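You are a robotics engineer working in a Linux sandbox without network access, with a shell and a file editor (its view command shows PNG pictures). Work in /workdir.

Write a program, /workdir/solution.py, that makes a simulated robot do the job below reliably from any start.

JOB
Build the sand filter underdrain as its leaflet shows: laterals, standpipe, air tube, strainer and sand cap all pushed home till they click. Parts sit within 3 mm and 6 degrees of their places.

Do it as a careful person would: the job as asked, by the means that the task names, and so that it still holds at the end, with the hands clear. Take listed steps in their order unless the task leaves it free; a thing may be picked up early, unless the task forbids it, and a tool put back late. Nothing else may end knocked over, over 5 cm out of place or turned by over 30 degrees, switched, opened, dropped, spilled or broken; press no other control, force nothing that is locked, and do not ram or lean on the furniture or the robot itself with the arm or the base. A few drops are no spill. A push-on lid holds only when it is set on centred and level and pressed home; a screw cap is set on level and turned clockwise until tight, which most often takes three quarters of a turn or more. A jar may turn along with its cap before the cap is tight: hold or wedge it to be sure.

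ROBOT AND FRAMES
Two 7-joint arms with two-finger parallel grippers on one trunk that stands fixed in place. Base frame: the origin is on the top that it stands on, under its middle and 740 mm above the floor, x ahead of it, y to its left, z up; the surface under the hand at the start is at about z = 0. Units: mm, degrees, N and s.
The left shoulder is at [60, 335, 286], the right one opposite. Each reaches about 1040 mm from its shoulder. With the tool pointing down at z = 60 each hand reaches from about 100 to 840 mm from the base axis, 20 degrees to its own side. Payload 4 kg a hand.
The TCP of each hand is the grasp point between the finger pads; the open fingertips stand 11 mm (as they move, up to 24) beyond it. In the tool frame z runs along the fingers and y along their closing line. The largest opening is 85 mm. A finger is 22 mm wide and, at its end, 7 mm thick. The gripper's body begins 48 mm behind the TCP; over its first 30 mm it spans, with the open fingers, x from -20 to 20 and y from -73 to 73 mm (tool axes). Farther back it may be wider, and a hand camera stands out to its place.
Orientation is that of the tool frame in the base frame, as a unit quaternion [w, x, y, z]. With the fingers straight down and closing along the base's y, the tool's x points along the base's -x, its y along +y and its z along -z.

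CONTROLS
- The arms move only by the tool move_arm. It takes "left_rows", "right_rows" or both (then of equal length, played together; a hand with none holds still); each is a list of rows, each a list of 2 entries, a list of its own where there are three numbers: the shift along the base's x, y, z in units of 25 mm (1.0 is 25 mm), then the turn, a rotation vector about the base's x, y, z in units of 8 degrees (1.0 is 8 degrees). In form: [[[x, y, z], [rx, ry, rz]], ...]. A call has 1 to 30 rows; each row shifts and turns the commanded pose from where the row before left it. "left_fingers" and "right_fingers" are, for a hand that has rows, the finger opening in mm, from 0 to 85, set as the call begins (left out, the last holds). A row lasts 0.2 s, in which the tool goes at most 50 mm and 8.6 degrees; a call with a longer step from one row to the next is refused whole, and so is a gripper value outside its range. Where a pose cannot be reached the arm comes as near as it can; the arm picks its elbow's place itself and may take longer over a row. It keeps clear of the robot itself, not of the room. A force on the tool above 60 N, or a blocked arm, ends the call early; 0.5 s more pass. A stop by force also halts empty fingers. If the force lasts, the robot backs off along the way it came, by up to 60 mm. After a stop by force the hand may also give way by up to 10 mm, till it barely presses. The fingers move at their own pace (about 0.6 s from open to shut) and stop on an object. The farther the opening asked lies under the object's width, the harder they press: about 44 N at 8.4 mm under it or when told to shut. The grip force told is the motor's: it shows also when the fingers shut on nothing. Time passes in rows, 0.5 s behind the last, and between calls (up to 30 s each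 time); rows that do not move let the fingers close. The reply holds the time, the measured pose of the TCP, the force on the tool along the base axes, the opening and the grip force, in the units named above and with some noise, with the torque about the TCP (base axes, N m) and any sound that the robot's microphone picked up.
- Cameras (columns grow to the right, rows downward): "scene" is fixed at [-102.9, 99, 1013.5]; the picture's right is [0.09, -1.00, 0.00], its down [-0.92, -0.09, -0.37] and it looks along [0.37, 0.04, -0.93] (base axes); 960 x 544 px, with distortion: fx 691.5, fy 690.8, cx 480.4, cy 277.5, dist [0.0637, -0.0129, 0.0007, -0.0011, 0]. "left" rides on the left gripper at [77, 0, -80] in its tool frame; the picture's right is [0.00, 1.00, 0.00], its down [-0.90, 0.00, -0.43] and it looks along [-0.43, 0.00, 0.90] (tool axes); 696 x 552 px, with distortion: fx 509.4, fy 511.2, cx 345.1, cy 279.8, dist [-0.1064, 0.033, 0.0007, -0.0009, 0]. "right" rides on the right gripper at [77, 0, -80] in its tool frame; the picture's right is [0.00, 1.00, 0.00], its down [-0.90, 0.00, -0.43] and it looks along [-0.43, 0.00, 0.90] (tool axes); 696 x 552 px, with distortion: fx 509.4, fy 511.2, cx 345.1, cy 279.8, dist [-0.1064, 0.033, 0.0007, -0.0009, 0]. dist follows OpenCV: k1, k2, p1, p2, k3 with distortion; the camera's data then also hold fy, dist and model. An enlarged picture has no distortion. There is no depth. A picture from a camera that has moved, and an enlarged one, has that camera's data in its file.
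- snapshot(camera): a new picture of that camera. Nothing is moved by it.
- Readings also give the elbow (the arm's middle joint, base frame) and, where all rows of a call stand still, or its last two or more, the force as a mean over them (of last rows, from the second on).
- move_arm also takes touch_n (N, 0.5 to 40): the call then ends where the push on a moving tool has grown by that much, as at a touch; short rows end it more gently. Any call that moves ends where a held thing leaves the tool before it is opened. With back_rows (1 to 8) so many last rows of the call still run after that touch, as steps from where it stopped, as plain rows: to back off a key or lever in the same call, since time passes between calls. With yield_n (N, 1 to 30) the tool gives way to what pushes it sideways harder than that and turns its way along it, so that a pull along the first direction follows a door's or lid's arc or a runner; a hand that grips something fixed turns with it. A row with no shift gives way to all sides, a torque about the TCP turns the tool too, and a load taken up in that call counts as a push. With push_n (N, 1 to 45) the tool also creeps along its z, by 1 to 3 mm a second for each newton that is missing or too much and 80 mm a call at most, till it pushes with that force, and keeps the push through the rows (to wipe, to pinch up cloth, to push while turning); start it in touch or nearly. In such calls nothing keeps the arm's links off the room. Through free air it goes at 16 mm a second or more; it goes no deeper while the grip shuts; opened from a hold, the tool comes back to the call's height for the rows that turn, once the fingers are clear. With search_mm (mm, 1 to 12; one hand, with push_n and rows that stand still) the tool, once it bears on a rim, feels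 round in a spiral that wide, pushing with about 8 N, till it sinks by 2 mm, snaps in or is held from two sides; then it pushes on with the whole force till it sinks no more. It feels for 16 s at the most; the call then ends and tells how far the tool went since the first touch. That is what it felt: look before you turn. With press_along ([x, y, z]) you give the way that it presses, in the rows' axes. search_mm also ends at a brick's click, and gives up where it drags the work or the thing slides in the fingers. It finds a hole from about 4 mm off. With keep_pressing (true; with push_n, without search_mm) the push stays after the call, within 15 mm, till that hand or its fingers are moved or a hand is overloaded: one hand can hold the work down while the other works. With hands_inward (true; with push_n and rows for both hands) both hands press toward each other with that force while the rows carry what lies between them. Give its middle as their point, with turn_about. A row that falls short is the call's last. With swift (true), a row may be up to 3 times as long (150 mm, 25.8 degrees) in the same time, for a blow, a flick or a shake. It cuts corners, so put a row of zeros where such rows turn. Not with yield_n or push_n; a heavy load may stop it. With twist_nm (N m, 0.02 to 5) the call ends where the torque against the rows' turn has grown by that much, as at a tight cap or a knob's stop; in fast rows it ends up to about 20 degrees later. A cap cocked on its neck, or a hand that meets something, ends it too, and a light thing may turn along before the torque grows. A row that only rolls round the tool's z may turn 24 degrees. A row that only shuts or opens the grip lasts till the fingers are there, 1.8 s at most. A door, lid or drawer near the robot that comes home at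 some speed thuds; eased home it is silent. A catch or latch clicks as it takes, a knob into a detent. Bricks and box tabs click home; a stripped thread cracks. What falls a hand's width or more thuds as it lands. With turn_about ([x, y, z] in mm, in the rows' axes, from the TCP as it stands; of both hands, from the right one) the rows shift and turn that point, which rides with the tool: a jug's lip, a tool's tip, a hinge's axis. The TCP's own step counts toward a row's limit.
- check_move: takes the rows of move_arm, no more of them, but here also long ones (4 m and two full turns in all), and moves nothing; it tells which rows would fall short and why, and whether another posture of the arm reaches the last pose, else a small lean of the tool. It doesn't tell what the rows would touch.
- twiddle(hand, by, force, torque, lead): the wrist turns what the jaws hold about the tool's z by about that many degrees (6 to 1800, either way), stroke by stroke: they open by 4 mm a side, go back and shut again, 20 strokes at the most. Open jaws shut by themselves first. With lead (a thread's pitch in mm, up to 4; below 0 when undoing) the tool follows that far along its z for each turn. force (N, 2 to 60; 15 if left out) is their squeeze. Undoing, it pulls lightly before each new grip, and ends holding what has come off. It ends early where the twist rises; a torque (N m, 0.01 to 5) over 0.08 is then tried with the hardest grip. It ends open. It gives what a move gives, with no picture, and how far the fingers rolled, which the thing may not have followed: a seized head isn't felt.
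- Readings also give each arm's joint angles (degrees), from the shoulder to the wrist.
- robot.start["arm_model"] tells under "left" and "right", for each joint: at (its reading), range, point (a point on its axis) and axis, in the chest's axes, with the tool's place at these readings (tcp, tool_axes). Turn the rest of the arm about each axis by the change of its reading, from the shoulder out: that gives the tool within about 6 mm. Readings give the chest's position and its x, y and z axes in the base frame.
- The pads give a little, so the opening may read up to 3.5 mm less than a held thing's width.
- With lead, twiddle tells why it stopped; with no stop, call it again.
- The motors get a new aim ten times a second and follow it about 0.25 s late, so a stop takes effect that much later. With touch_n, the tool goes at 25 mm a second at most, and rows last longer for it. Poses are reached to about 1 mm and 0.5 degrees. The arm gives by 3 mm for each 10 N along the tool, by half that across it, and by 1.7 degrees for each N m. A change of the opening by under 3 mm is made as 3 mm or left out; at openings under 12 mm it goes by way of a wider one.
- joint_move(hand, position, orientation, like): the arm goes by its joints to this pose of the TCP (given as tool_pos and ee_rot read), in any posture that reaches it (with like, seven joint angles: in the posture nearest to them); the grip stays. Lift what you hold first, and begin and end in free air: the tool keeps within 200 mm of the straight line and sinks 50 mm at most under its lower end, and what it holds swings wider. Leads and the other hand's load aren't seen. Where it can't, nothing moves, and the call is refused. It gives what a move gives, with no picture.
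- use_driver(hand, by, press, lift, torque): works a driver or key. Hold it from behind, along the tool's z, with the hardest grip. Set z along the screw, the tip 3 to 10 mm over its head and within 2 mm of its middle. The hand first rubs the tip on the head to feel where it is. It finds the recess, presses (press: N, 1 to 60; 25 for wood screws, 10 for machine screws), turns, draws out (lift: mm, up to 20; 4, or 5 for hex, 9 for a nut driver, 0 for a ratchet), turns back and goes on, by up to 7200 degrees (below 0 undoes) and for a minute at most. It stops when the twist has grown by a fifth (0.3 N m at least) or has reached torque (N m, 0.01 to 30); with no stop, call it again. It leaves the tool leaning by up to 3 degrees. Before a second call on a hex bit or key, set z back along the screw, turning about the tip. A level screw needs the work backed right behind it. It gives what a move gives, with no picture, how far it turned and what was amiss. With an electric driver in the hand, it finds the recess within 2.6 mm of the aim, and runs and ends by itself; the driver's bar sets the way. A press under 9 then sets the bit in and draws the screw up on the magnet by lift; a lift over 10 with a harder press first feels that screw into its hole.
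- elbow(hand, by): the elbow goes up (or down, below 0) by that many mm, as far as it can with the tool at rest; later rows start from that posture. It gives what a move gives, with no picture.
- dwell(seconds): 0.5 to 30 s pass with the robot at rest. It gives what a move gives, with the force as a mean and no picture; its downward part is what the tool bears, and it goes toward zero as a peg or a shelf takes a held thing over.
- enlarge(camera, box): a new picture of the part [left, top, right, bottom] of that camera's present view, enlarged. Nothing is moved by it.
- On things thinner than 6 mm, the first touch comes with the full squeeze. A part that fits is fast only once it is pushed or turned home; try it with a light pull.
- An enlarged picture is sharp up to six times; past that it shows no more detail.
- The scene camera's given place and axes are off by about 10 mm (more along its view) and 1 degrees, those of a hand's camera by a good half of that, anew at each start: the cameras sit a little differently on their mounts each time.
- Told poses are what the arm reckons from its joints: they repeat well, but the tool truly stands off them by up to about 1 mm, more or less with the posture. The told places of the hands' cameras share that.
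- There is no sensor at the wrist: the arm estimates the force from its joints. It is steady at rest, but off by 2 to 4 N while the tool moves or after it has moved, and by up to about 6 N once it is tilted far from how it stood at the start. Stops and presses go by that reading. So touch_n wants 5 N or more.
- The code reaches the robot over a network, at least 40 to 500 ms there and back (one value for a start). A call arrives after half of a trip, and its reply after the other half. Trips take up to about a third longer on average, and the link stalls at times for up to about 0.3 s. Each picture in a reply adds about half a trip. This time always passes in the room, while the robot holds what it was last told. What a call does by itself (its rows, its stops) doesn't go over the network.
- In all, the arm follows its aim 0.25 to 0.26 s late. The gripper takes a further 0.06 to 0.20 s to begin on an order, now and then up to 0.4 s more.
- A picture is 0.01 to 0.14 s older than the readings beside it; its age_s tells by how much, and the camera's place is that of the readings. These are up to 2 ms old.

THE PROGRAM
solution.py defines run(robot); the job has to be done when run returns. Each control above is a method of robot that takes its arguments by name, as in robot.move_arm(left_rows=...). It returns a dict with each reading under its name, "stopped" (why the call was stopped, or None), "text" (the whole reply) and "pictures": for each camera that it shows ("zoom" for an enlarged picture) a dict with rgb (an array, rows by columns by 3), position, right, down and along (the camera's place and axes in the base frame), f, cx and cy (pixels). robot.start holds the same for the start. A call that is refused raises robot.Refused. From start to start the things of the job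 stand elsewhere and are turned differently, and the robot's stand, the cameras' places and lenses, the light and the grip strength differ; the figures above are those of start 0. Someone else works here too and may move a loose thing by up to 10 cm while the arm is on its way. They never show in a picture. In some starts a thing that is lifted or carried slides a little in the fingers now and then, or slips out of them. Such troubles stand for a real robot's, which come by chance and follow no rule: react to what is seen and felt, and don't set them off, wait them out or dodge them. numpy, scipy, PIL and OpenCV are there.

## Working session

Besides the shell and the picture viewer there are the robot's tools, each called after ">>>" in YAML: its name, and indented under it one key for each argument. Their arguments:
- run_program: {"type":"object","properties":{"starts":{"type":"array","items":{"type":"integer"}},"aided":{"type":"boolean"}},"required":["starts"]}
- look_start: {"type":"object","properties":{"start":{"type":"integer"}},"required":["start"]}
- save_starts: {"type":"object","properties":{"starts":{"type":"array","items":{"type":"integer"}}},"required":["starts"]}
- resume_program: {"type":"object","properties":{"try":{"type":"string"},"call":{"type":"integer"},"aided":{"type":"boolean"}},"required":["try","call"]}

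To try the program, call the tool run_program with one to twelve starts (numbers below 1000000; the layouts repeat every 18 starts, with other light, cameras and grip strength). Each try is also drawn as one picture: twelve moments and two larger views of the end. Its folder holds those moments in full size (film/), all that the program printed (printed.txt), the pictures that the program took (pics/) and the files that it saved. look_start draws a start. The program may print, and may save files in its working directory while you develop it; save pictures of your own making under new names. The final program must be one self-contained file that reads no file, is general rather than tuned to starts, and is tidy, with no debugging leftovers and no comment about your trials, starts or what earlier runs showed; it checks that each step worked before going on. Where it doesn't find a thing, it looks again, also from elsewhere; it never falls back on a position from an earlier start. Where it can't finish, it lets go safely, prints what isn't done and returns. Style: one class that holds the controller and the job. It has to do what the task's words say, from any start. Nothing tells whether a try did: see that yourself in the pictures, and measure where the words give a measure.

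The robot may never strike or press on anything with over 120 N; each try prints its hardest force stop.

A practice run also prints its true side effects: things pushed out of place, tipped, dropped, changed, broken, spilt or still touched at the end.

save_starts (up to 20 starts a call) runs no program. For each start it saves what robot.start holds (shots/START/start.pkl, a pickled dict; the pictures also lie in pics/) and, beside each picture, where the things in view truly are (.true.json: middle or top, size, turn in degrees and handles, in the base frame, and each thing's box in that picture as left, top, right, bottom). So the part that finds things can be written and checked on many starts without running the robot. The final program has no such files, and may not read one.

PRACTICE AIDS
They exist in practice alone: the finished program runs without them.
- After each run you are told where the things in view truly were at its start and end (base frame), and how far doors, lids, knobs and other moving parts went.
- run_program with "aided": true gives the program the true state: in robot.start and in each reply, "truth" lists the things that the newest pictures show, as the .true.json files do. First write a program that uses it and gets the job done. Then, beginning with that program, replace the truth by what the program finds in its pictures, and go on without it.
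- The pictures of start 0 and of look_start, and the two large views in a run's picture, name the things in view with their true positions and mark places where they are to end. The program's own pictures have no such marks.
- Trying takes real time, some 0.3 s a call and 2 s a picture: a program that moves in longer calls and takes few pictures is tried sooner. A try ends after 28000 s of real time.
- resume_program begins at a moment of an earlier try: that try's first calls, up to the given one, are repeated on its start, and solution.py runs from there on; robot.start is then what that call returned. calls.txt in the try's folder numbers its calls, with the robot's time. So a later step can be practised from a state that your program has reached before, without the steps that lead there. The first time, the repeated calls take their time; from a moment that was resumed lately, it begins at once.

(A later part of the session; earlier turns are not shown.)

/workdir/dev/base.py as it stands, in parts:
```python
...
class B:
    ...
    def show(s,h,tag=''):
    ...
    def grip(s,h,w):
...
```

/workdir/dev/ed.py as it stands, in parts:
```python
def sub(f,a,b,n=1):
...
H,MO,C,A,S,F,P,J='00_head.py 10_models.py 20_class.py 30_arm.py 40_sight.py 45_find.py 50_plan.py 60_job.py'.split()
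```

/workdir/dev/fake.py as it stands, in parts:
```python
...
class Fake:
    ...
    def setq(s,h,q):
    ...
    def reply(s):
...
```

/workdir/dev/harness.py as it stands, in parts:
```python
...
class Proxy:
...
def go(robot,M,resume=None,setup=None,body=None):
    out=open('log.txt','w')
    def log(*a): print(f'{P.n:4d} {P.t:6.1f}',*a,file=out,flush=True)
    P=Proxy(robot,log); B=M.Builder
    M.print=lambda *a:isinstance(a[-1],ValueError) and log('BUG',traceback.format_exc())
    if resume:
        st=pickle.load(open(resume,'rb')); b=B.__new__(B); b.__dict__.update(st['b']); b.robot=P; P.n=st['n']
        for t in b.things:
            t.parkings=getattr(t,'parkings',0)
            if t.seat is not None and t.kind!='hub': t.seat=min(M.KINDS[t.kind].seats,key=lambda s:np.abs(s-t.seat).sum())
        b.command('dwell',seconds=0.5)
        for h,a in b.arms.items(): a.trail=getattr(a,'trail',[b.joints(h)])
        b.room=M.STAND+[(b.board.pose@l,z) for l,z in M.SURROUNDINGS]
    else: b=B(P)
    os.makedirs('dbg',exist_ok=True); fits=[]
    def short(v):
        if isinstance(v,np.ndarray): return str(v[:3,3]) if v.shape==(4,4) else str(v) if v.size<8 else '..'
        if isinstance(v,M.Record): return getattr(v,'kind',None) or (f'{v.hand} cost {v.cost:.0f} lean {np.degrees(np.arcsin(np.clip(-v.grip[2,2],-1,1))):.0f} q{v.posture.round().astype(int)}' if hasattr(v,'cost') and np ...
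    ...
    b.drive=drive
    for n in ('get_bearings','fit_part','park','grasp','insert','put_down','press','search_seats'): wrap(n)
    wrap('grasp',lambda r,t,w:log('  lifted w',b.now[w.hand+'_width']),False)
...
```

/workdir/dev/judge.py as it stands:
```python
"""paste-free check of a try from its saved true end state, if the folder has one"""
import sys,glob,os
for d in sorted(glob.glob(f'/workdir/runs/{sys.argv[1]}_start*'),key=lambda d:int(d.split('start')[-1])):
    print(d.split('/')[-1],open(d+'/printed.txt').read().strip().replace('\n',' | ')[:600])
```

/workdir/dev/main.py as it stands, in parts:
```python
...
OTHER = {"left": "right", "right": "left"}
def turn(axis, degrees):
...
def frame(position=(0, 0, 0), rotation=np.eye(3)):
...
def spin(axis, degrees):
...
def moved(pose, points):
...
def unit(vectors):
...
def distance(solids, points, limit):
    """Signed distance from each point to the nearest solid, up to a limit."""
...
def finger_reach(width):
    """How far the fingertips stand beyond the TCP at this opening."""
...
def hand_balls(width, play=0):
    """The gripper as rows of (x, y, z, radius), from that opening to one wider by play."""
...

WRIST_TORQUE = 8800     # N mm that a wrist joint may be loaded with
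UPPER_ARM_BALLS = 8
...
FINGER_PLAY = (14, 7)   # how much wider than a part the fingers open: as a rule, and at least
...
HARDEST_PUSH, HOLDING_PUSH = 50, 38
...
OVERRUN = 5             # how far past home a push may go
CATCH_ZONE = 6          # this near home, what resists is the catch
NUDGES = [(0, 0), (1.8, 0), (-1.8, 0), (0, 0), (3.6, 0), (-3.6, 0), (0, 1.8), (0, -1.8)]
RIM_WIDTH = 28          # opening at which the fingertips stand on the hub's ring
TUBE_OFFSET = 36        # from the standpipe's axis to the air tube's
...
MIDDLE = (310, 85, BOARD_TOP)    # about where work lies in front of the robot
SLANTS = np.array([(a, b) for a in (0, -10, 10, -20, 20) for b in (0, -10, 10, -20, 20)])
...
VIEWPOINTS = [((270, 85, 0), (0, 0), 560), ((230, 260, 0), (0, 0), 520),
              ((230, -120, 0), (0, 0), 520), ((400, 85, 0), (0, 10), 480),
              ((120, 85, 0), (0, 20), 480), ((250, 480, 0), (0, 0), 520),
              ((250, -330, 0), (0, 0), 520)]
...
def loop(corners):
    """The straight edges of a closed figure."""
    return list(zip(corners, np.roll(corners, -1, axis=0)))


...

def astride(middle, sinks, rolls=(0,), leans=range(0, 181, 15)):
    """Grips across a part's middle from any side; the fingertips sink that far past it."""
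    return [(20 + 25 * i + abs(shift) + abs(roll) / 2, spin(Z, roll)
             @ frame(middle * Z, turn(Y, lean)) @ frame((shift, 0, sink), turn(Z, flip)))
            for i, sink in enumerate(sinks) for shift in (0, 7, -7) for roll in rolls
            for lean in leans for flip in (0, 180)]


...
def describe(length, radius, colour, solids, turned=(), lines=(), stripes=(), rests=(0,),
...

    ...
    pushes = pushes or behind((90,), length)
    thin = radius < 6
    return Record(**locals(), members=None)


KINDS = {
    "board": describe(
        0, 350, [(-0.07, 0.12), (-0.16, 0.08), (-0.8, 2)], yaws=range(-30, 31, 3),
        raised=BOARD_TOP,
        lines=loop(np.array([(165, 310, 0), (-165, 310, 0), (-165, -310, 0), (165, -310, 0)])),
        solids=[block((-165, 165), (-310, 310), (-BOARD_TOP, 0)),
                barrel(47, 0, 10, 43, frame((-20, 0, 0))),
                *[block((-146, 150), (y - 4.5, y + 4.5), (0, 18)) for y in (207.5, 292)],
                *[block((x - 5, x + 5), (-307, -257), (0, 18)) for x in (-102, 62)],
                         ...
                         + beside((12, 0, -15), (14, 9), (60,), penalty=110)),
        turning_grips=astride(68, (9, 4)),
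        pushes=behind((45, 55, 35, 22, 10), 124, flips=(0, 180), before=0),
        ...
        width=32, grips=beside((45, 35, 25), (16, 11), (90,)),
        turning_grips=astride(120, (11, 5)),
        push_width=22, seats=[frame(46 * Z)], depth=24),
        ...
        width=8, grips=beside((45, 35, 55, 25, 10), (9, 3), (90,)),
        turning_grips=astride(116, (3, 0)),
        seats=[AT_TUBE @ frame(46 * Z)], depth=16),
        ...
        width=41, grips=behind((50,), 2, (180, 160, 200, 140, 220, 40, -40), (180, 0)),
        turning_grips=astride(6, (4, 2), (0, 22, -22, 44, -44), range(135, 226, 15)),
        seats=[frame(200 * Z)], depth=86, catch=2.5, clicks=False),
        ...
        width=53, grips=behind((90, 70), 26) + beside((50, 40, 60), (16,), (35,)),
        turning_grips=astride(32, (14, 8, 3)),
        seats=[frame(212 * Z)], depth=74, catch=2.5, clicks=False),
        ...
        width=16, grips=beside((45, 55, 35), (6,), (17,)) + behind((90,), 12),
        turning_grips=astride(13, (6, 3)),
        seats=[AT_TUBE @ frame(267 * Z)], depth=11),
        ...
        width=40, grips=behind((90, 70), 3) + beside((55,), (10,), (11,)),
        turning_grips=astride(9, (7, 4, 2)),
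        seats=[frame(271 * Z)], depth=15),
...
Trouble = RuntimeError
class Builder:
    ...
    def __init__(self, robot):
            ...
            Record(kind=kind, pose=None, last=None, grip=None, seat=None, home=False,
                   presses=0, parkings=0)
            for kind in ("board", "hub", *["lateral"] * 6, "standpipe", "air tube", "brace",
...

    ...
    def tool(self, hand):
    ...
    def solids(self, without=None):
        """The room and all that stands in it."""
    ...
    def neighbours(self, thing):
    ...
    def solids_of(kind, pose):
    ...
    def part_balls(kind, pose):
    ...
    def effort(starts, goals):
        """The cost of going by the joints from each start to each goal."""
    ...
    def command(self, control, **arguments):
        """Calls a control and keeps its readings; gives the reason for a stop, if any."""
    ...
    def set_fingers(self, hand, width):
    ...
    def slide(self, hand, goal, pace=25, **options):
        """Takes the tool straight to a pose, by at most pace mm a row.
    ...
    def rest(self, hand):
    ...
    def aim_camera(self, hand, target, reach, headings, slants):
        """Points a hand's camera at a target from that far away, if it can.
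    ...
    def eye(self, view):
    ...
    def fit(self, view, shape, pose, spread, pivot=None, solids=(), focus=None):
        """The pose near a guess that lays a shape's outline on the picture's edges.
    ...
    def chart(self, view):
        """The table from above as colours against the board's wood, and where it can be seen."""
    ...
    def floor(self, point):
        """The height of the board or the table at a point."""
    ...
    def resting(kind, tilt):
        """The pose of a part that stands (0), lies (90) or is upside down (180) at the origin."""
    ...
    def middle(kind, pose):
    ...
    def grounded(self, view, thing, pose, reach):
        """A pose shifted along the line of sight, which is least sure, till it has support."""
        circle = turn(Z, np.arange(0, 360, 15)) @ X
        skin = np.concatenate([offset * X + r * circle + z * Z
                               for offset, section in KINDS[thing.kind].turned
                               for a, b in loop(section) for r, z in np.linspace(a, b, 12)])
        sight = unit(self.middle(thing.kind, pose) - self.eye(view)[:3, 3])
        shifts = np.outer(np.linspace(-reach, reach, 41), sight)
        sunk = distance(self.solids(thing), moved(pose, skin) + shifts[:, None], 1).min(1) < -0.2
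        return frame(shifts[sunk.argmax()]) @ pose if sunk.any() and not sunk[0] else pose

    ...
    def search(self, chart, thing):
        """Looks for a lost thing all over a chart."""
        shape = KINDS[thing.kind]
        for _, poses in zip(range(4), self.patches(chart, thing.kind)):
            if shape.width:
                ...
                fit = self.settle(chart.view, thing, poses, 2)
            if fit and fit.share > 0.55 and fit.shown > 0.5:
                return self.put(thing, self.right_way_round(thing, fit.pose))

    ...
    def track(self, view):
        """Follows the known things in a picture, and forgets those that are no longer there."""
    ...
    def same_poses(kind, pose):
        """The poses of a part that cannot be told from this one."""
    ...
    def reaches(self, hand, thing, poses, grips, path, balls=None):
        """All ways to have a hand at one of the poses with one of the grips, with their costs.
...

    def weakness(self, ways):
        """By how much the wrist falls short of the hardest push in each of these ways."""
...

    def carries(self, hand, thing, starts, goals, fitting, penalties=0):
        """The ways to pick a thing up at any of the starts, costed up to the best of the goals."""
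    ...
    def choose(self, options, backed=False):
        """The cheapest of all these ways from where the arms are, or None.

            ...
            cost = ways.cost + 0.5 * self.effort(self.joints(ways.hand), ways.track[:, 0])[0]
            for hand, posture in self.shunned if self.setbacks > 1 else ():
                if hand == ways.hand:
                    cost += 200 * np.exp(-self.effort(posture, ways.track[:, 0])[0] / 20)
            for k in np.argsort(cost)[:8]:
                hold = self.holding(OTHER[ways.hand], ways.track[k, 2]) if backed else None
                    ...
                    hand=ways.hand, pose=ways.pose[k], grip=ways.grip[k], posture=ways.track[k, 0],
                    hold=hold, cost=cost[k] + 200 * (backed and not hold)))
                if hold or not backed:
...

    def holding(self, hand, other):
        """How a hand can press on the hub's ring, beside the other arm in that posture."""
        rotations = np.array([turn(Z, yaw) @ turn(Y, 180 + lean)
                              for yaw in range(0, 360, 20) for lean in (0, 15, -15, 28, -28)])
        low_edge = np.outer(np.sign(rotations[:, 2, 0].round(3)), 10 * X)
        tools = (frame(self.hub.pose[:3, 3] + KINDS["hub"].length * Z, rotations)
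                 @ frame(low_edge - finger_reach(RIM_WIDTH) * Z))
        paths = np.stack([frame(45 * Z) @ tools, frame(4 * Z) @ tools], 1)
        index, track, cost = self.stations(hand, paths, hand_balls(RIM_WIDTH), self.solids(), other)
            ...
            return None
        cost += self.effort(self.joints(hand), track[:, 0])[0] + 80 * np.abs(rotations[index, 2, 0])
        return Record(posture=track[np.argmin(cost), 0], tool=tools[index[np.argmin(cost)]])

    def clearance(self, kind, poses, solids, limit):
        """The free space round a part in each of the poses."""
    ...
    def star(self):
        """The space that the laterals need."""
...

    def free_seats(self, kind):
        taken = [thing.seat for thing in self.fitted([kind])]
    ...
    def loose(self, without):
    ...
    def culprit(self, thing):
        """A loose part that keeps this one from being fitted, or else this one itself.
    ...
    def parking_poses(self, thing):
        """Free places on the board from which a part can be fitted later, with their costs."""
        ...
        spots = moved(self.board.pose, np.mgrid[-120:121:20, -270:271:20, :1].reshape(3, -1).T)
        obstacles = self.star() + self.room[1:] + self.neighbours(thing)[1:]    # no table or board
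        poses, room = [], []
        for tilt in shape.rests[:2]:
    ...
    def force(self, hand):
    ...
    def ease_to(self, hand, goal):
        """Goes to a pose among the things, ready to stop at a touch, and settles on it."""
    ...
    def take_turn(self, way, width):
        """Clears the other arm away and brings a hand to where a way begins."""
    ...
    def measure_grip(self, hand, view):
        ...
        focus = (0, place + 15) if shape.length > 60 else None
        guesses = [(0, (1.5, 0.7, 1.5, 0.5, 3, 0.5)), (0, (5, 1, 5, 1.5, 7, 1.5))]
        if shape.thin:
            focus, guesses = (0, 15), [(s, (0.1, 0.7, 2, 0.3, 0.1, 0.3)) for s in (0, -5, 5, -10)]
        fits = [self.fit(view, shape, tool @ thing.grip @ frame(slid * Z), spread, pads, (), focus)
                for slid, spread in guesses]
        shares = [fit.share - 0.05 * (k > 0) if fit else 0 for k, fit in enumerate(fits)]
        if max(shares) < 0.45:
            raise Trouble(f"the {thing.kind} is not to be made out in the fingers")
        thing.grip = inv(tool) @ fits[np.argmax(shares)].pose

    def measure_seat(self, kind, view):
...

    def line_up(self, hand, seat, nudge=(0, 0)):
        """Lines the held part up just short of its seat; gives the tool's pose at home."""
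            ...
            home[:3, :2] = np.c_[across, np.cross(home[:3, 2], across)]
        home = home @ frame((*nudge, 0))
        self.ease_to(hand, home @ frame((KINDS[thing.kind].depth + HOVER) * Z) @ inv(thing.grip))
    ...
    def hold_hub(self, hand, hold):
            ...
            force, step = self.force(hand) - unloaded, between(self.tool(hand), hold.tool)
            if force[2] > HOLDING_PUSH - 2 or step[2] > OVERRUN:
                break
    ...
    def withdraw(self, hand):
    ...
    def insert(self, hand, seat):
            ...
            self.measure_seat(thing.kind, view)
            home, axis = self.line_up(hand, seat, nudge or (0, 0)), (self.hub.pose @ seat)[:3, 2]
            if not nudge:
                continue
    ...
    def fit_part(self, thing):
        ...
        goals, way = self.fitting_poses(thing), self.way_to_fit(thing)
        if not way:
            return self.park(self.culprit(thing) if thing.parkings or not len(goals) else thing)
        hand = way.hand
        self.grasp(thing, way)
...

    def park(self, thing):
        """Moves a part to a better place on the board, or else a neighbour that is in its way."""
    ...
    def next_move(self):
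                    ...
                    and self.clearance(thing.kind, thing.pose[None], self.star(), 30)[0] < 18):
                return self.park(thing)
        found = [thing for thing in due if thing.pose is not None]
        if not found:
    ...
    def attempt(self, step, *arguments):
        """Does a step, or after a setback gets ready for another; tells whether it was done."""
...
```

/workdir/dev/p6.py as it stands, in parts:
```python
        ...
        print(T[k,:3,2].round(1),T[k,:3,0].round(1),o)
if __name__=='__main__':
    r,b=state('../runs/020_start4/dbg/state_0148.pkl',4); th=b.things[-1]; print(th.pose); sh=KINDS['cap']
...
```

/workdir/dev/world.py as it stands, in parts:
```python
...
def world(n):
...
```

```bash
cd /workdir/dev; cat world.py; cat p2.py; cat ed.py; cat build.sh; cat wrap.py; nproc; free -g | head -2
```

```text
from fake import *
import time
NAMES={'tube brace':'brace','diffuser basket':'basket','air strainer':'strainer','sand cap':'cap'}
FOUND=pickle.load(open('/workdir/dev/found.pkl','rb'))
def world(n):
    r=Fake(n); b=Builder(r); tr=truth(n)
    H=np.array([*[t for t in tr if 'hub' in t['name']][0]['centre'][:2],9.])
    b.put(b.board,frame(H+(20,0,0))); b.put(b.hub,frame(H))
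    for i in range(6): b.things[2+i].pose=frame(H+(-108+52*i,180,18),turn(X,-90))
    b.things[8].pose=frame(H+(-120,-282,22),turn(Y,90)); b.things[9].pose=frame(H+(169,-60,18),turn(X,90))
    for th in b.things[10:]:
        t=[t for t in tr if NAMES.get(t['name'])==th.kind]
        t=t[0] if t else dict(centre=H+((-120,-150,6) if th.kind=='brace' else (0,-200,25)),yaw=30,tilt=0)
        L=KINDS[th.kind].length
        th.pose=frame(t['centre'],turn(Z,t['yaw']+(-90 if t['tilt']==90 else 180))@turn(Y,t['tilt'] if t['tilt']==90 else 0))@frame((11.5*(th.kind=='brace'),0,-L/2))
        if 0<t['tilt']<90:
            c=frame(t['centre']); th.pose=c@spin(Y,-t['tilt'])@inv(c)@th.pose
    for h in OTHER: r.setq(h,b.rest_posture(h))
    b.now=r.reply()
    return r,b
from world import *
import sys
def dry(n,weak):
    r,b=world(n); log=[]
    def grasp(thing,way):
        b.take_turn(way,KINDS[thing.kind].width+b.play); thing.last=way.pose
        b.slide(way.hand,way.pose@way.grip); b.set_fingers(way.hand,KINDS[thing.kind].width)
        b.arms[way.hand].load,thing.grip,thing.pose=thing,inv(way.grip),None; b.slide(way.hand,frame(50*Z)@b.tool(way.hand))
        log.append(f"{thing.kind[:5]}:{way.hand[0]}{np.degrees(np.arcsin(-way.grip[2,2])):.0f}/{way.cost:.0f}"+'T'*(b.play<10))
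    def drive(hand,home,axis,depth,limit):
        b.slide(hand,home); st=b.strength(hand,b.joints(hand)[None],axis[None])[0]; th=b.arms[hand].load
        if not th: log.append(f"p:{hand[0]}{np.degrees(np.arcsin(np.clip(-b.tool(hand)[:3,2]@axis,-1,1))):.0f}")
        log[-1]+=(f">{np.degrees(np.arctan2(axis[1],axis[0]))%360:.0f}" if axis[2]<.5 else '')+f"({min(st,99):.0f})"+('WEAK' if axis[2]<.5 and not held[0] else '')
        b.clicked=not th or (not weak and limit>20 and (axis[2]>.5 or held[0])); held[0]=0; return 0,50
    held=[0]; hh=b.hold_hub
    def hold_hub(h,o): hh(h,o); held[0]=1
    b.hold_hub=hold_hub
    pd=b.put_down
    def put_down(hand,g,p):
        th=b.arms[hand].load; pd(hand,g,p); log[-1]+=f">P{(th.pose-b.hub.pose)[:2,3].round().astype(int)}"
    b.grasp,b.drive,b.put_down=grasp,drive,put_down
    b.measure_grip=b.measure_seat=lambda *a:None; b.snapshot=lambda h:None
    b.look_over=lambda h:(b.rest(OTHER[h]),b.aim_camera(h,np.array(VIEWPOINTS[0][0]),560,(0,20,-20),SLANTS))
    rt=b.route
    def route(hand,goal):
        try: return rt(hand,goal)
        except Trouble:
            import traceback; ends=np.array([b.joints(hand),goal]); g=b.gaps(hand,ends,b.carried_balls(hand),b.solids())
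            print('NOWAY',[f.name for f in traceback.extract_stack()[-5:-1]],hand,ends.round(),g.min(1),g.argmin(1),b.forward(hand,ends)[0][:,:3,3],b.forward(hand,ends)[0][:,:3,2],'other',b.joints(OTHER[hand]).round(),b.tool(OTHER[hand])[:3,3])
            print(b.gaps(hand,np.linspace(*ends,20),b.carried_balls(hand),b.solids()).min(1)); raise
    b.route=route
    t0=time.time()
    for _ in range(35):
        if not b.pending(): break
        try: b.next_move()
        except Trouble as e: log.append("TROUBLE "+str(e)); pickle.dump({k:v for k,v in b.__dict__.items() if not callable(v) and k!='robot'},open(f'/tmp/tr{n}.pkl','wb')); b.setbacks+=2; b.shunned+=[b.chosen]; assert b.setbacks<7
        else: b.setbacks,b.shunned=0,[]
    print(n,f'sim {r.t:.0f} cpu {time.time()-t0:.0f}',' '.join(log),flush=True)
for n in map(int,sys.argv[2:]): dry(n,int(sys.argv[1]))
def sub(f,a,b,n=1):
    f='/workdir/src/'+f; s=open(f).read(); assert s.count(a)>=1,(f,a)
    if n==1: assert s.count(a)==1,(f,a,s.count(a))
    open(f,'w').write(s.replace(a,b))
H,MO,C,A,S,F,P,J='00_head.py 10_models.py 20_class.py 30_arm.py 40_sight.py 45_find.py 50_plan.py 60_job.py'.split()
#!/bin/bash
cd /workdir; cat src/[0-9]*.py > dev/main.py; python3 -c "import sys; sys.path.insert(0,'dev'); import main" && wc -l dev/main.py
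import sys,os
sys.path.insert(0,'/workdir/dev')
import main as M, harness
M.print=lambda *a:None
def run(robot):
    harness.go(robot,M)
2
               total        used        free      shared  buff/cache   available
Mem:               3           0           3           0           0           3
```

```bash
cd /workdir; grep -h -A0 "TROUBLE" runs/0[23]*/log.txt | sed 's/^ *[0-9]* *[0-9.]* //' | sed 's/: stopped.*//' | sort | uniq -c | sort -rn | head -40; python3 dev/judge.py 033 | cut -c1-250
```

```text
     70 --
      6 TROUBLE the lateral is not where it was
      6 TROUBLE the lateral is not to be seen
      6 TROUBLE the lateral cannot be reached
      6 TROUBLE the cap cannot be reached
      6 TROUBLE the brace cannot be reached
      5 TROUBLE the lateral sits askew in the fingers
      3 TROUBLE the right arm was stopped on its way
      3 TROUBLE the left arm was stopped on its way
      3 TROUBLE in recover there is no place to put the brace down
      3 TROUBLE in recover the left arm finds no free way
      2 TROUBLE the left arm finds no free way
      2 TROUBLE the lateral is not to be made out in the fingers
      2 TROUBLE the lateral is not in the fingers
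      2 TROUBLE the lateral is not in its seat
      2 TROUBLE the cap is not in the fingers
      2 TROUBLE the basket is not where it was
      1 TROUBLE there is no place to put the strainer down
      1 TROUBLE there is no place to put the brace down
      1 TROUBLE the strainer is not in the fingers
      1 TROUBLE the standpipe is not in the fingers
      1 TROUBLE the right hand was stopped in row 9 (right hand): the force on the tool changed by as much as was asked; the commanded pose now lies on the row's line, as far along as the tool got
      1 TROUBLE the left hand was stopped in row 8 (right hand): the held thing left the tool; the commanded pose is now the measured one
      1 TROUBLE the left hand was stopped in row 6 (left hand): the force on the tool changed by as much as was asked; the commanded pose now lies on the row's line, as far along as the tool got
      1 TROUBLE the left hand was stopped in row 1 (right hand): the held thing left the tool; the commanded pose is now the measured one
      1 TROUBLE the brace is not in the fingers
      1 TROUBLE the board with the hub is not to be seen
      1 TROUBLE the air tube does not go in
      1 TROUBLE in recover the left arm was stopped on its way
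033_start303 The underdrain is built.
033_start306 Setback: the lateral is not in the fingers | The underdrain is built.
033_start307 The underdrain is built.
033_start308 Setback: the brace does not go in | The underdrain is built.
033_start310 Setback: the air tube is not in the fingers | Setback: the air tube is not to be made out in the fingers | The underdrain is built.
033_start311 Setback: the brace is not in the fingers | The underdrain is built.
033_start312 Setback: the lateral is not in the fingers | Setback: the lateral is not in the fingers | The underdrain is built.
033_start314 The underdrain is built.
033_start315 Setback: the brace is not in the fingers | Setback: the strainer is not where it was | The underdrain is built.
033_start316 The underdrain is built.
033_start317 The underdrain is built.
033_start319 Setback: the lateral is not to be made out in the fingers | Setback: the lateral is not where it was | The underdrain is built.
```

```bash
cd /workdir/dev; cat fake.py; cat > mc.py <<'E'
"""random drops against the planner: mc.py first last"""
from world import *
import sys,copy,time
def rig(r,b,log):
    def grasp(thing,way):
        b.take_turn(way,KINDS[thing.kind].width+b.play); thing.last=way.pose
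        b.slide(way.hand,way.pose@way.grip); b.set_fingers(way.hand,KINDS[thing.kind].width)
        b.arms[way.hand].load,thing.grip,thing.pose=thing,inv(way.grip),None; b.slide(way.hand,frame(50*Z)@b.tool(way.hand))
        log.append(f"{thing.kind[:5]}:{way.hand[0]}{np.degrees(np.arcsin(np.clip(-way.grip[2,2],-1,1))):.0f}@{way.grip[2,3]:.0f}"+'T'*(b.play<10))
    def drive(hand,home,axis,depth,limit):
        b.slide(hand,home); b.clicked=True; log[-1]+='>fit'; return 0,50
    pd=b.put_down
    def put_down(hand,g,p):
        th=b.arms[hand].load; pd(hand,g,p); log[-1]+=">P"
    b.grasp,b.drive,b.put_down=grasp,drive,put_down
    b.hold_hub=b.release_hub=b.measure_grip=b.measure_seat=lambda *a:None; b.snapshot=lambda h:None
    b.look_over=lambda h:(b.rest(OTHER[h]),b.aim_camera(h,np.array(VIEWPOINTS[0][0]),560,(0,20,-20),SLANTS))
    b.travel=lambda h,q:(r.setq(h,q),setattr(b,'now',r.reply()))
    if hasattr(b,'drag'):
        dg=b.drag
        def drag(th):
            p=th.pose; dg(th); log.append(f'DRAG {th.kind[:5]} {((th.last if th.pose is None else th.pose)-p)[:2,3].round().astype(int)}')
            if th.pose is None: th.pose=th.last
        b.drag=drag
def skin(kind):
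    circle=turn(Z,np.arange(0,360,20))@X
    return np.concatenate([o*X+r*circle+z*Z for o,sec in KINDS[kind].turned for a,c in loop(sec) for r,z in np.linspace(a,c,max(2,int(norm(np.subtract(a,c))/5)))])
def gap(b,th,poses):
    S=[s for i,s in enumerate(b.solids(th))]
    return distance(S,moved(poses,skin(th.kind)),3).min(1)
def drop(b,th,g):
    sh=KINDS[th.kind]; H=b.hub.pose[:3,3]
    while 1:
        p=H+(g.uniform(-150,150),g.uniform(-170,220),0); p[2]=b.floor(p)
        pose=frame(p,turn(Z,g.uniform(0,360)))@b.resting(th.kind,g.choice(sh.rests))
        if gap(b,th,pose[None])[0]>-0.3:
            if g.random()<0.6:
                d=unit(np.cross(Z,pose[:3,2]))*g.choice([-1,1]) if abs(pose[2,2])<.5 else turn(Z,g.uniform(0,360))@X
                path=frame(np.outer(np.arange(0,g.uniform(20,120),1.),d))@pose; bad=gap(b,th,path)<-0.3
                pose=path[bad.argmax()-1] if bad.any() else path[-1]
                m=b.middle(th.kind,pose)
                if b.floor(m)!=p[2]:
                    pose=frame((b.floor(m)-p[2])*Z)@pose
                    if gap(b,th,pose[None])[0]<-0.3: continue
            return pose,'flat'
        if sh.length>100 and g.random()<0.5:   # lowest propped pose
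            mid=frame(b.middle(th.kind,pose)); ax=unit(np.cross(Z,pose[:3,2])); best=None
            for t in range(-25,26,2):
                path=frame(np.outer(np.arange(70,-1,-1.),Z))@mid@spin(ax,t)@inv(mid)@pose; bad=gap(b,th,path)<-0.3
                k=bad.argmax()-1
                if k>0 and (best is None or k>best[0]): best=k,path[k]
            if best: return best[1],'prop'
def scene(seed):
    g=np.random.default_rng(seed); n=int(g.integers(18)); r,b=world(n)
    k=int(g.choice([1,2,3,4,5,5,6,7,8,9,10,11])); seats=list(g.permutation(6))
    lat=list(g.permutation(6)); order=[b.parts[i] for i in lat]+b.parts[6:]
    for i,t in enumerate(order[:k]):
        t.seat=KINDS[t.kind].seats[seats[i] if i<6 else 0]; t.pose=b.hub.pose@t.seat; t.home=True
    for t in b.parts[8:]:
        if t.seat is None and b.clearance(t.kind,t.pose[None],b.star(),30)[0]<18:
            P,c=b.parking_poses(t); t.pose=P[c.argmin()]
    th=order[k]; th.pose,how=drop(b,th,g); th.last=th.pose
    return r,b,th,f'{seed} L{n} k{k} {th.kind} {how} {(b.middle(th.kind,th.pose)-b.hub.pose[:3,3]).round().astype(int)} {th.pose[:3,2].round(1)}'
def trial(seed):
    r,b,th,name=scene(seed); log=[]; rig(r,b,log); t0=time.time(); M.print=lambda *a:log.append('!'+str(a[-1]).replace('the ',''))
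    b.recover=lambda:[setattr(a,'load',None) for a in b.arms.values()]
    bad=0
    for _ in range(14):
        if th.home or bad==BAD: break
        if b.attempt(b.next_move): b.setbacks,b.shunned,bad=0,[],0
        else: b.setbacks+=1; bad+=1
    print('OK  ' if th.home else 'FAIL',name,f'{time.time()-t0:.0f}s',' '.join(log),flush=True)
BAD=int(os.environ.get('BAD',1))
if __name__=='__main__':
    a=sys.argv[1:]
    for s in (range(int(a[1]),int(a[2])) if a[0]=='r' else map(int,a)): trial(s)
E
sed -i 's/^import sys,copy,time/import sys,copy,time,os/' mc.py; bash build.sh; cp main.py main_v5.py
export OMP_NUM_THREADS=1 OPENBLAS_NUM_THREADS=1; (timeout 550 python3 mc.py r 0 60 > /tmp/mc_a.txt 2>&1 &) ; timeout 550 python3 mc.py r 60 120 > /tmp/mc_b.txt 2>&1; cat /tmp/mc_a.txt /tmp/mc_b.txt | cut -c1-4 | sort | uniq -c; grep -hv ^OK /tmp/mc_a.txt /tmp/mc_b.txt | cut -c1-200
```

```text
"""kinematic stand-in for the robot, for planner tests"""
import pickle, json, glob, numpy as np, copy
import main as M
from main import *
np.set_printoptions(precision=1, suppress=True, linewidth=170)
def truth(s):
    d={}
    for f in sorted(glob.glob(f'/workdir/shots/{s}/pics/*.true.json')):
        for t in json.load(open(f))['things']:
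            d.setdefault((t['name'],tuple(t['centre'])),t)
    return list(d.values())
class Fake:
    class Refused(Exception): pass
    def __init__(s,n):
        s.start=pickle.load(open(f'/workdir/shots/{n}/start.pkl','rb')); s.state={k:v for k,v in s.start.items() if k!='pictures'}
        s.k=Builder(s); s.t=0; s.calls=0
    def setq(s,h,q):
        T=s.k.forward(h,np.array([q],float))[0][0]
        s.state[h+'_joint angles']=list(q); s.state[h+'_tool_pos']=T[:3,3].tolist(); s.state[h+'_ee_rot']=np.roll(Rotation.from_matrix(T[:3,:3]).as_quat(),1).tolist()
    def reply(s):
        s.calls+=1; s.state['stopped']=None; s.state['time_s']=s.t; s.k.now=dict(s.state); return dict(s.state)
    def joint_move(s,hand,position,orientation,like):
        s.t+=0.9+np.abs(np.array(like)-s.state[hand+'_joint angles']).max()/20; s.setq(hand,like); return s.reply()
    def dwell(s,seconds): s.t+=seconds; return s.reply()
    def move_arm(s,**kw):
        for h in OTHER:
            if h+'_fingers' in kw: s.state[h+'_width']=kw[h+'_fingers']
            q=np.array(s.state[h+'_joint angles'],float); T=s.k.forward(h,q[None])[0][0]
            for sh,r in kw.get(h+'_rows',[]):
                T=frame(T[:3,3]+25*np.array(sh),Rotation.from_rotvec(8*np.array(r),degrees=True).as_matrix()@T[:3,:3]); q=s.k.follow(h,q[None],T[None])[0][0]; s.t+=0.2
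            s.setq(h,q)
        s.t+=0.7; return s.reply()
1722 dev/main.py
     15 FAIL
     94 OK  
FAIL 0 L15 k7 air tube flat [69 42  5] [ 0.9 -0.4  0. ] 1s !air tube cannot be reached
FAIL 5 L12 k9 basket flat [ 46 -79  25] [0. 0. 1.] 5s !basket cannot be reached
FAIL 9 L7 k10 strainer flat [ 144 -152   13] [-0.  0. -1.] 164s cap:r70@28>P cap:r70@28>P cap:r70@28>P cap:r70@28>P cap:r70@28>P cap:r70@28>P !strainer cannot be reached
FAIL 10 L13 k11 cap flat [ 74 -19   9] [0. 0. 1.] 3s !cap cannot be reached
FAIL 27 L0 k8 brace flat [-63   3   6] [0. 0. 1.] 4s !brace cannot be reached
FAIL 28 L11 k10 strainer flat [-97  34  13] [-0. -0. -1.] 4s !strainer cannot be reached
FAIL 40 L10 k8 brace flat [ 16 117   6] [0. 0. 1.] 5s !brace cannot be reached
FAIL 46 L9 k10 strainer flat [ 48 171  13] [ 0.  0. -1.] 13s !strainer cannot be reached
FAIL 62 L8 k7 air tube flat [-203 -108   -4] [-0.4  0.9  0. ] 2s !air tube cannot be reached
FAIL 66 L16 k11 cap flat [-81   9   9] [ 0. -0. -1.] 3s !cap cannot be reached
FAIL 72 L17 k10 strainer flat [57 -5  8] [-0.4 -0.9  0. ] 3s !strainer cannot be reached
FAIL 84 L11 k8 brace flat [ 45 -60   6] [0. 0. 1.] 122s baske:r90@47>P baske:r90@47>P baske:r90@47>P baske:r90@47>P baske:r90@47>P baske:r90@47>P !brace cannot be reached
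FAIL 92 L8 k7 air tube flat [-200  -91   -4] [0.3 1.  0. ] 2s !air tube cannot be reached
FAIL 98 L6 k11 cap flat [ -31 -153   20] [-0.2  1.   0. ] 3s !cap cannot be reached
FAIL 100 L13 k10 strainer flat [123  98  13] [ 0.  0. -1.] 7s !strainer cannot be reached
```

```bash
cd /workdir/dev; python3 - <<'E'
from ed import *
# ---- constants
sub(H,'''NUDGES = [(0, 0), (1.8, 0), (-1.8, 0), (0, 0), (3.6, 0), (-3.6, 0), (0, 1.8), (0, -1.8)]
RIM_WIDTH = 28 ''','''# Where to try a part at its seat, time after time: shifts across the seat and a turn about it.
NUDGES = [(0, 0, 0), (1.8, 0, 0), (-1.8, 0, 0), (0, 0, 3), (0, 0, -3), (3.6, 0, 0), (-3.6, 0, 0),
          (0, 1.8, 0), (0, -1.8, 0), (0, 0, 6), (0, 0, -6)]
DRAGS = np.concatenate([turn(Z, np.arange(0, 360, 15)) @ (length * X) for length in (20, 40, 70)])
RIM_WIDTH = 32 ''')
sub(H,'''WRIST_TORQUE = 8800''','''def fingertips_down(width, leans):
    """The tool's poses, all round, in which the fingertips' lowest edge is at the origin."""
    rotations = np.array([turn(Z, yaw) @ turn(Y, 180 + lean)
                          for yaw in range(0, 360, 20) for lean in leans])
    low_edge = np.outer(np.sign(rotations[:, 2, 0].round(3)), 10 * X)
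    return frame(rotation=rotations) @ frame(low_edge - finger_reach(width) * Z)


WRIST_TORQUE = 8800''')
# ---- grips
sub(MO,'''def astride(middle, sinks, rolls=(0,), leans=range(0, 181, 15)):
    """Grips across a part's middle from any side; the fingertips sink that far past it."""
    return [(20 + 25 * i + abs(shift) + abs(roll) / 2, spin(Z, roll)
             @ frame(middle * Z, turn(Y, lean)) @ frame((shift, 0, sink), turn(Z, flip)))
            for i, sink in enumerate(sinks) for shift in (0, 7, -7) for roll in rolls
            for lean in leans for flip in (0, 180)]
''','''def astride(places, sinks, rolls=(0,), leans=range(0, 181, 15), shifts=(0, 7, -7)):
    """Grips across a part from any side, at places along it; the fingertips sink past its axis."""
    return [(20 + 25 * i + abs(shift) + abs(roll) / 2 + 2 * abs(place - places[0]), spin(Z, roll)
             @ frame(place * Z, turn(Y, lean)) @ frame((shift, 0, sink), turn(Z, flip)))
            for place in places for i, sink in enumerate(sinks) for shift in shifts
            for roll in rolls for lean in leans for flip in (0, 180)]


def crosswise(places, sinks):
    """Grips across a long part that lies on its side."""
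    return astride(places, sinks, leans=range(30, 151, 15), shifts=(0,))
''')
sub(MO,'astride(68, (9, 4))','crosswise((68, 76, 60, 88, 48, 100, 36, 112), (9, 4))')
sub(MO,'astride(120, (11, 5))','crosswise((120, 110, 130, 95, 175, 75, 195), (11, 5))')
sub(MO,'astride(116, (3, 0))','crosswise((116, 104, 128, 88, 144, 70, 162), (3, 0))')
sub(MO,'astride(6, (4, 2)','astride((6,), (4, 2)')
sub(MO,'astride(32, ','astride((32,), ')
sub(MO,'astride(13, ','astride((13,), ')
sub(MO,'astride(9, ','astride((9,), ')
sub(MO,'(y - 4.5, y + 4.5), (0, 18)) for y in (207.5, 292)','(y - 6, y + 6), (0, 18)) for y in (207.5, 292)')
sub(MO,'''    thin = radius < 6
''','''    thin = radius < 6
    skin = np.array([offset * X + r * outward + z * Z for offset, section in turned
                     for a, b in loop(section)
                     for r, z in np.linspace(a, b, 2 + int(norm(b - a) / 6))
                     for outward in turn(Z, np.arange(0, 360, 15)) @ X])
''')
sub(MO,'''    return list(zip(corners, np.roll(corners, -1, axis=0)))''','''    return list(zip(np.array(corners), np.roll(corners, -1, axis=0)))''')
sub(F,'''        circle = turn(Z, np.arange(0, 360, 15)) @ X
        skin = np.concatenate([offset * X + r * circle + z * Z
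                               for offset, section in KINDS[thing.kind].turned
                               for a, b in loop(section) for r, z in np.linspace(a, b, 12)])
''','')
sub(F,'''        sunk = distance(self.solids(thing), moved(pose, skin) + shifts[:, None], 1).min(1) < -0.2
''','''        skins = moved(pose, KINDS[thing.kind].skin) + shifts[:, None]
        sunk = distance(self.solids(thing), skins, 1).min(1) < -0.2
''')
sub(F,'''        """Looks for a lost thing all over a chart."""
        shape = KINDS[thing.kind]
''','''        """Looks for a lost thing all over a chart; after setbacks, less of it has to show."""
        shape, leeway = KINDS[thing.kind], 0.02 * self.setbacks
''')
sub(F,'fit.share > 0.55 and fit.shown > 0.5:','fit.share > 0.55 - leeway and fit.shown > 0.5 - 2 * leeway:')
# ---- planning
sub(P,'''        rotations = np.array([turn(Z, yaw) @ turn(Y, 180 + lean)
                              for yaw in range(0, 360, 20) for lean in (0, 15, -15, 28, -28)])
        low_edge = np.outer(np.sign(rotations[:, 2, 0].round(3)), 10 * X)
        tools = (frame(self.hub.pose[:3, 3] + KINDS["hub"].length * Z, rotations)
                 @ frame(low_edge - finger_reach(RIM_WIDTH) * Z))
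''','''        ring = frame(self.hub.pose[:3, 3] + KINDS["hub"].length * Z)
        tools = ring @ fingertips_down(RIM_WIDTH, (0, 15, -15, 28, -28))
''')
sub(P,'80 * np.abs(rotations[index, 2, 0])','80 * np.abs(tools[index, 2, 0])')
sub(P,'''            for hand, posture in self.shunned if self.setbacks > 1 else ():
                if hand == ways.hand:
                    cost += 200 * np.exp(-self.effort(posture, ways.track[:, 0])[0] / 20)
''','''            tips = (ways.pose @ ways.grip)[:, :3] @ (0, 0, 20, 1)
            for other in self.shunned if self.setbacks > 1 else ():
                cost += 200 * np.exp(-norm(tips - other.tip, axis=1) / 10)
                if other.hand == ways.hand:
                    cost += 200 * np.exp(-self.effort(other.posture, ways.track[:, 0])[0] / 20)
''')
sub(P,'''                    hold=hold, cost=cost[k] + 200 * (backed and not hold)))''','''                    tip=tips[k], hold=hold, cost=cost[k] + 200 * (backed and not hold)))''')
sub(P,'''        if best:
            self.chosen = best.hand, best.posture
        return best
''','''        self.chosen = best or self.chosen
        return best
''')
sub(P,'''    def weakness(self, ways):''','''    def draggings(self, hand, thing, shift):
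        """The ways to set the shut fingertips on top of a part and to draw it along."""
        def path(tools, _):
            ends = frame(shift) @ tools
            return [tools @ frame(-60 * Z), tools, (tools + ends) / 2, ends, frame(30 * Z) @ ends]

        shape = KINDS[thing.kind]
        skin = moved(thing.pose, shape.skin)
        tops = moved(thing.pose, self.part_balls(thing.kind, np.eye(4))[:, :3])[::1 + shape.thin]
        if abs(thing.pose[2, 2]) > 0.7 and shape.length <= 50:
            tops = self.middle(thing.kind, thing.pose)[None]
        for top in tops:
            top[2] = skin[norm((skin - top)[:, :2], axis=1) < shape.radius + 2, 2].max()
        ways = self.reaches(hand, thing, frame(tops), fingertips_down(0, (0, 20, -20, 40, -40)),
                            path, hand_balls(0))
        ways.cost += norm(tops - self.middle(thing.kind, thing.pose), axis=1)[ways.goal]
        ways.cost += 60 * np.abs(ways.grip[:, 2, 0])
        return ways

    def free_drags(self, thing):
        """The shifts that nothing is in the way of and that give a part more room, best first."""
        skin = moved(thing.pose, KINDS[thing.kind].skin[::5])
        sweeps = skin + np.linspace(0, DRAGS, 9)[:, :, None]
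        gaps = distance(self.solids(thing), sweeps, 1).min(2)
        room = distance(self.obstacles(thing), sweeps[[0, -1]], 45).mean(2)
        inward = norm(skin.mean(0) - MIDDLE) - norm(skin.mean(0) + DRAGS - MIDDLE, axis=1)
        gain = room[1] - room[0] + 0.05 * inward
        gain[gaps.min(0) < gaps[0].clip(None, 0) - 1.5] = 0
        return [DRAGS[k] for k in np.argsort(-gain) if gain[k] > 0]

    def weakness(self, ways):''')
sub(P,'''        obstacles = self.star() + self.room[1:] + self.neighbours(thing)[1:]    # no table or board
''','''        obstacles = self.star() + self.obstacles(thing)
''')
sub(P,'''    def free_seats(self, kind):''','''    def obstacles(self, thing):
        """All that may be in a thing's way, which the tops of the table and the board are not."""
        return self.room[1:] + self.neighbours(thing)[1:]

    def free_seats(self, kind):''')
# ---- job
sub(J,'''        guesses = [(0, (1.5, 0.7, 1.5, 0.5, 3, 0.5)), (0, (5, 1, 5, 1.5, 7, 1.5))]
        if shape.thin:
            focus, guesses = (0, 15), [(s, (0.1, 0.7, 2, 0.3, 0.1, 0.3)) for s in (0, -5, 5, -10)]
        fits = [self.fit(view, shape, tool @ thing.grip @ frame(slid * Z), spread, pads, (), focus)
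                for slid, spread in guesses]
        shares = [fit.share - 0.05 * (k > 0) if fit else 0 for k, fit in enumerate(fits)]
        if max(shares) < 0.45:
            raise Trouble(f"the {thing.kind} is not to be made out in the fingers")
        thing.grip = inv(tool) @ fits[np.argmax(shares)].pose
''','''        narrow, wide = (1.5, 0.7, 1.5, 0.5, 3, 0.5), (5, 1, 5, 1.5, 7, 1.5)
        near = [(0, 0, narrow), (0, 0, wide)]
        slides = (0, -12, 12, -24, 24, -36, 36) if shape.length > 60 else (0, -6, 6)
        far = [(slid, turned, wide) for slid in slides for turned in (0, -14, 14, -28, 28)]
        if shape.thin:
            focus, endwise = (0, 15), (0.1, 0.7, 2, 0.3, 0.1, 0.3)
            near = [(slid, 0, endwise) for slid in (0, -5, 5, -10)]
            far = [(slid, 0, endwise) for slid in range(-40, 41, 5)]
        for guesses in near, far:
            fits = [self.fit(view, shape, pads @ spin(Y, turned) @ inv(pads) @ tool @ thing.grip
                             @ frame(slid * Z), spread, pads, (), focus)
                    for slid, turned, spread in guesses]
            shares = [fit.share - 0.05 * (k > 0) if fit else 0 for k, fit in enumerate(fits)]
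            if max(shares) > 0.45:
                thing.grip = inv(tool) @ fits[np.argmax(shares)].pose
                return
        raise Trouble(f"the {thing.kind} is not to be made out in the fingers")
''')
sub(J,'def line_up(self, hand, seat, nudge=(0, 0)):','def line_up(self, hand, seat, nudge):')
sub(J,'home = home @ frame((*nudge, 0))','home = home @ frame((*nudge[:2], 0), turn(Z, nudge[2]))')
sub(J,'''            home, axis = self.line_up(hand, seat, nudge or (0, 0)), (self.hub.pose @ seat)[:3, 2]
''','''            home, axis = self.line_up(hand, seat, nudge or NUDGES[0]), (self.hub.pose @ seat)[:3, 2]
''')
sub(J,'''            if force[2] > HOLDING_PUSH - 2 or step[2] > OVERRUN:''','''            if force[2] > HOLDING_PUSH - 2 or norm(step[:3]) > OVERRUN:''')
sub(J,'''        if not way:
            return self.park(self.culprit(thing) if thing.parkings or not len(goals) else thing)
''','''        if self.setbacks in (3, 5):
            return self.relocate(thing)
        if not way:
            return self.relocate(self.culprit(thing) if thing.moves or not len(goals) else thing)
''')
a=open('/workdir/src/'+J).read(); i=a.index('    def park(self, thing):'); j=a.index('    def put_down(')
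a=a[:i]+'''    def relocate(self, thing):
        """Moves a part to a better place, or else a neighbour that may be in its way."""
        def away(other):
            solids = self.solids_of(thing.kind, thing.pose)
            return self.clearance(other.kind, other.pose[None], solids, 99)[0]

        near = [other for other in sorted(self.loose(thing), key=away) if away(other) < 70]
        movable = [thing] * (thing.moves < 10) + [part for part in near[:2] if part.moves < 2]
        means = (self.park, self.drag) if self.setbacks < 4 else (self.drag, self.park)
        for move, part in product(means, movable):
            if move(part):
                part.moves += 1
                return
        raise Trouble(f"the {thing.kind} cannot be reached")

    def park(self, thing):
        """Sets a part down in a free place on the board; tells whether there was a way to."""
        for self.play in FINGER_PLAY:
            goals, penalties = self.parking_poses(thing)
            starts = self.same_poses(thing.kind, thing.pose)
            way = self.choose([self.carries(hand, thing, starts, goals, False, penalties)
                               for hand in OTHER])
            if way:
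                self.grasp(thing, way)
                self.put_down(way.hand, goals, penalties)
                return True
        return False

    def drag(self, thing):
        """Draws a part out into the open under the fingertips; tells whether there was a way to."""
        for shift in self.free_drags(thing)[:12]:
            way = self.choose([self.draggings(hand, thing, shift) for hand in OTHER])
            if way:
                hand, touch = way.hand, way.pose @ way.grip
                self.take_turn(way, 0)
                self.ease_to(hand, touch @ frame(-10 * Z))
                self.slide(hand, frame(-7 * Z) @ touch, pace=2, touch_n=6)
                self.slide(hand, frame(shift - Z) @ self.tool(hand), pace=4, touch_n=15)
                self.withdraw(hand)
                thing.pose, thing.last = None, frame(shift) @ thing.pose
                return True
        return False

'''+a[j:]
open('/workdir/src/'+J,'w').write(a)
sub(J,'                return self.park(thing)\n','                return self.relocate(thing)\n')
sub(C,'parkings=0','moves=0')
E
sed -i "s/t.parkings=getattr(t,'parkings',0)/t.moves=getattr(t,'moves',getattr(t,'parkings',0))/" harness.py p6.py
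sed -i "s/for n in ('get_bearings','fit_part','park',/for n in ('get_bearings','fit_part','relocate','drag','park',/" harness.py
python3 - <<'E'
s=open('/workdir/dev/mc.py').read()
s=s.replace("""            p=th.pose; dg(th); log.append(f'DRAG {th.kind[:5]} {((th.last if th.pose is None else th.pose)-p)[:2,3].round().astype(int)}')
            if th.pose is None: th.pose=th.last
""","""            p=th.pose
            if not dg(th): return False
            th.pose=th.last; log.append(f'DRAG {th.kind[:5]} {(th.pose-p)[:2,3].round().astype(int)} {b.chosen.hand[0]}{b.chosen.grip[2,0]:.1f}'); return True
""")
open('/workdir/dev/mc.py','w').write(s)
s=open('/workdir/dev/harness.py').read()
s=s.replace("        b.command('dwell',seconds=0.5)\n","        b.command('dwell',seconds=0.5); b.shunned=[x for x in b.shunned if not isinstance(x,tuple)]\n")
open('/workdir/dev/harness.py','w').write(s)
E
bash build.sh; export OMP_NUM_THREADS=1 OPENBLAS_NUM_THREADS=1; (timeout 550 python3 mc.py 0 5 9 10 27 28 40 46 > /tmp/mc_a.txt 2>&1 &) ; timeout 550 python3 mc.py 62 66 72 84 92 98 100 > /tmp/mc_b.txt 2>&1; sleep 45; cat /tmp/mc_a.txt /tmp/mc_b.txt | cut -c1-250
```

```text
1722 dev/main.py
FAIL 0 L15 k7 air tube flat [69 42  5] [ 0.9 -0.4  0. ] 1s !air tube cannot be reached
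FAIL 5 L12 k9 basket flat [ 46 -79  25] [0. 0. 1.] 5s !basket cannot be reached
FAIL 9 L7 k10 strainer flat [ 144 -152   13] [-0.  0. -1.] 160s cap:r70@28>P cap:r70@28>P cap:r70@28>P cap:r70@28>P cap:r70@28>P cap:r70@28>P !strainer cannot be reached
FAIL 10 L13 k11 cap flat [ 74 -19   9] [0. 0. 1.] 3s !cap cannot be reached
FAIL 27 L0 k8 brace flat [-63   3   6] [0. 0. 1.] 3s !brace cannot be reached
FAIL 28 L11 k10 strainer flat [-97  34  13] [-0. -0. -1.] 5s !strainer cannot be reached
FAIL 62 L8 k7 air tube flat [-203 -108   -4] [-0.4  0.9  0. ] 1s !air tube cannot be reached
FAIL 66 L16 k11 cap flat [-81   9   9] [ 0. -0. -1.] 3s !cap cannot be reached
FAIL 72 L17 k10 strainer flat [57 -5  8] [-0.4 -0.9  0. ] 3s !strainer cannot be reached
FAIL 84 L11 k8 brace flat [ 45 -60   6] [0. 0. 1.] 115s baske:r90@47>P baske:r90@47>P baske:r90@47>P baske:r90@47>P baske:r90@47>P baske:r90@47>P !brace cannot be reached
FAIL 92 L8 k7 air tube flat [-200  -91   -4] [0.3 1.  0. ] 2s !air tube cannot be reached
FAIL 98 L6 k11 cap flat [ -31 -153   20] [-0.2  1.   0. ] 3s !cap cannot be reached
FAIL 100 L13 k10 strainer flat [123  98  13] [ 0.  0. -1.] 7s !strainer cannot be reachedTraceback (most recent call last):
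  File "<stdin>", line 3, in <module>
  File "/workdir/dev/ed.py", line 2, in sub
    f='/workdir/src/'+f; s=open(f).read(); assert s.count(a)>=1,(f,a)
                                                  ^^^^^^^^^^^^^
AssertionError: ('/workdir/src/00_head.py', 'NUDGES = [(0, 0), (1.8, 0), (-1.8, 0), (0, 0), (3.6, 0), (-3.6, 0), (0, 1.8), (0, -1.8)]\nRIM_WIDTH = 28 ')
```

```bash
cd /workdir; d=$(ls -td /tmp/bash_jobs.$UID/* | sed -n 2p); ls -la $d; grep -l "NUDGES = " src/*; grep -l "WRIST_TORQUE = " src/*; grep -n -A1 "NUDGES = " src/*; diff -r src src_v5 && echo same
```

```text
total 148
drwxr-xr-x 14 agent agent  4096 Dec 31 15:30 .
drwxr-xr-x 22 root  root   4096 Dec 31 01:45 ..
drwxr-xr-x  3 agent agent  4096 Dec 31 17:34 dev
drwxr-xr-x  2 agent agent  4096 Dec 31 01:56 pics
drwxr-xr-x 87 agent agent  4096 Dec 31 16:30 runs
drwxr-xr-x 20 agent agent  4096 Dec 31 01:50 shots
-rw-r--r--  1 agent agent 91559 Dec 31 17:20 solution.py
drwxr-xr-x  2 agent agent  4096 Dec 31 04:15 src
drwxr-xr-x  2 agent agent  4096 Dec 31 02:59 src_v0
drwxr-xr-x  2 agent agent  4096 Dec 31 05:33 src_v1
drwxr-xr-x  2 agent agent  4096 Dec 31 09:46 src_v2
drwxr-xr-x  2 agent agent  4096 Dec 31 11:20 src_v3
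drwxr-xr-x  2 agent agent  4096 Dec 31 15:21 src_v4
drwxr-xr-x  2 agent agent  4096 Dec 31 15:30 src_v5
drwxr-xr-x  3 agent agent  4096 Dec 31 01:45 start0
src/10_models.py
src/10_models.py
src/10_models.py:17:NUDGES = [(0, 0), (1.8, 0), (-1.8, 0), (0, 0), (3.6, 0), (-3.6, 0), (0, 1.8), (0, -1.8)]
src/10_models.py-18-RIM_WIDTH = 28          # opening at which the fingertips stand on the hub's ring
same
```

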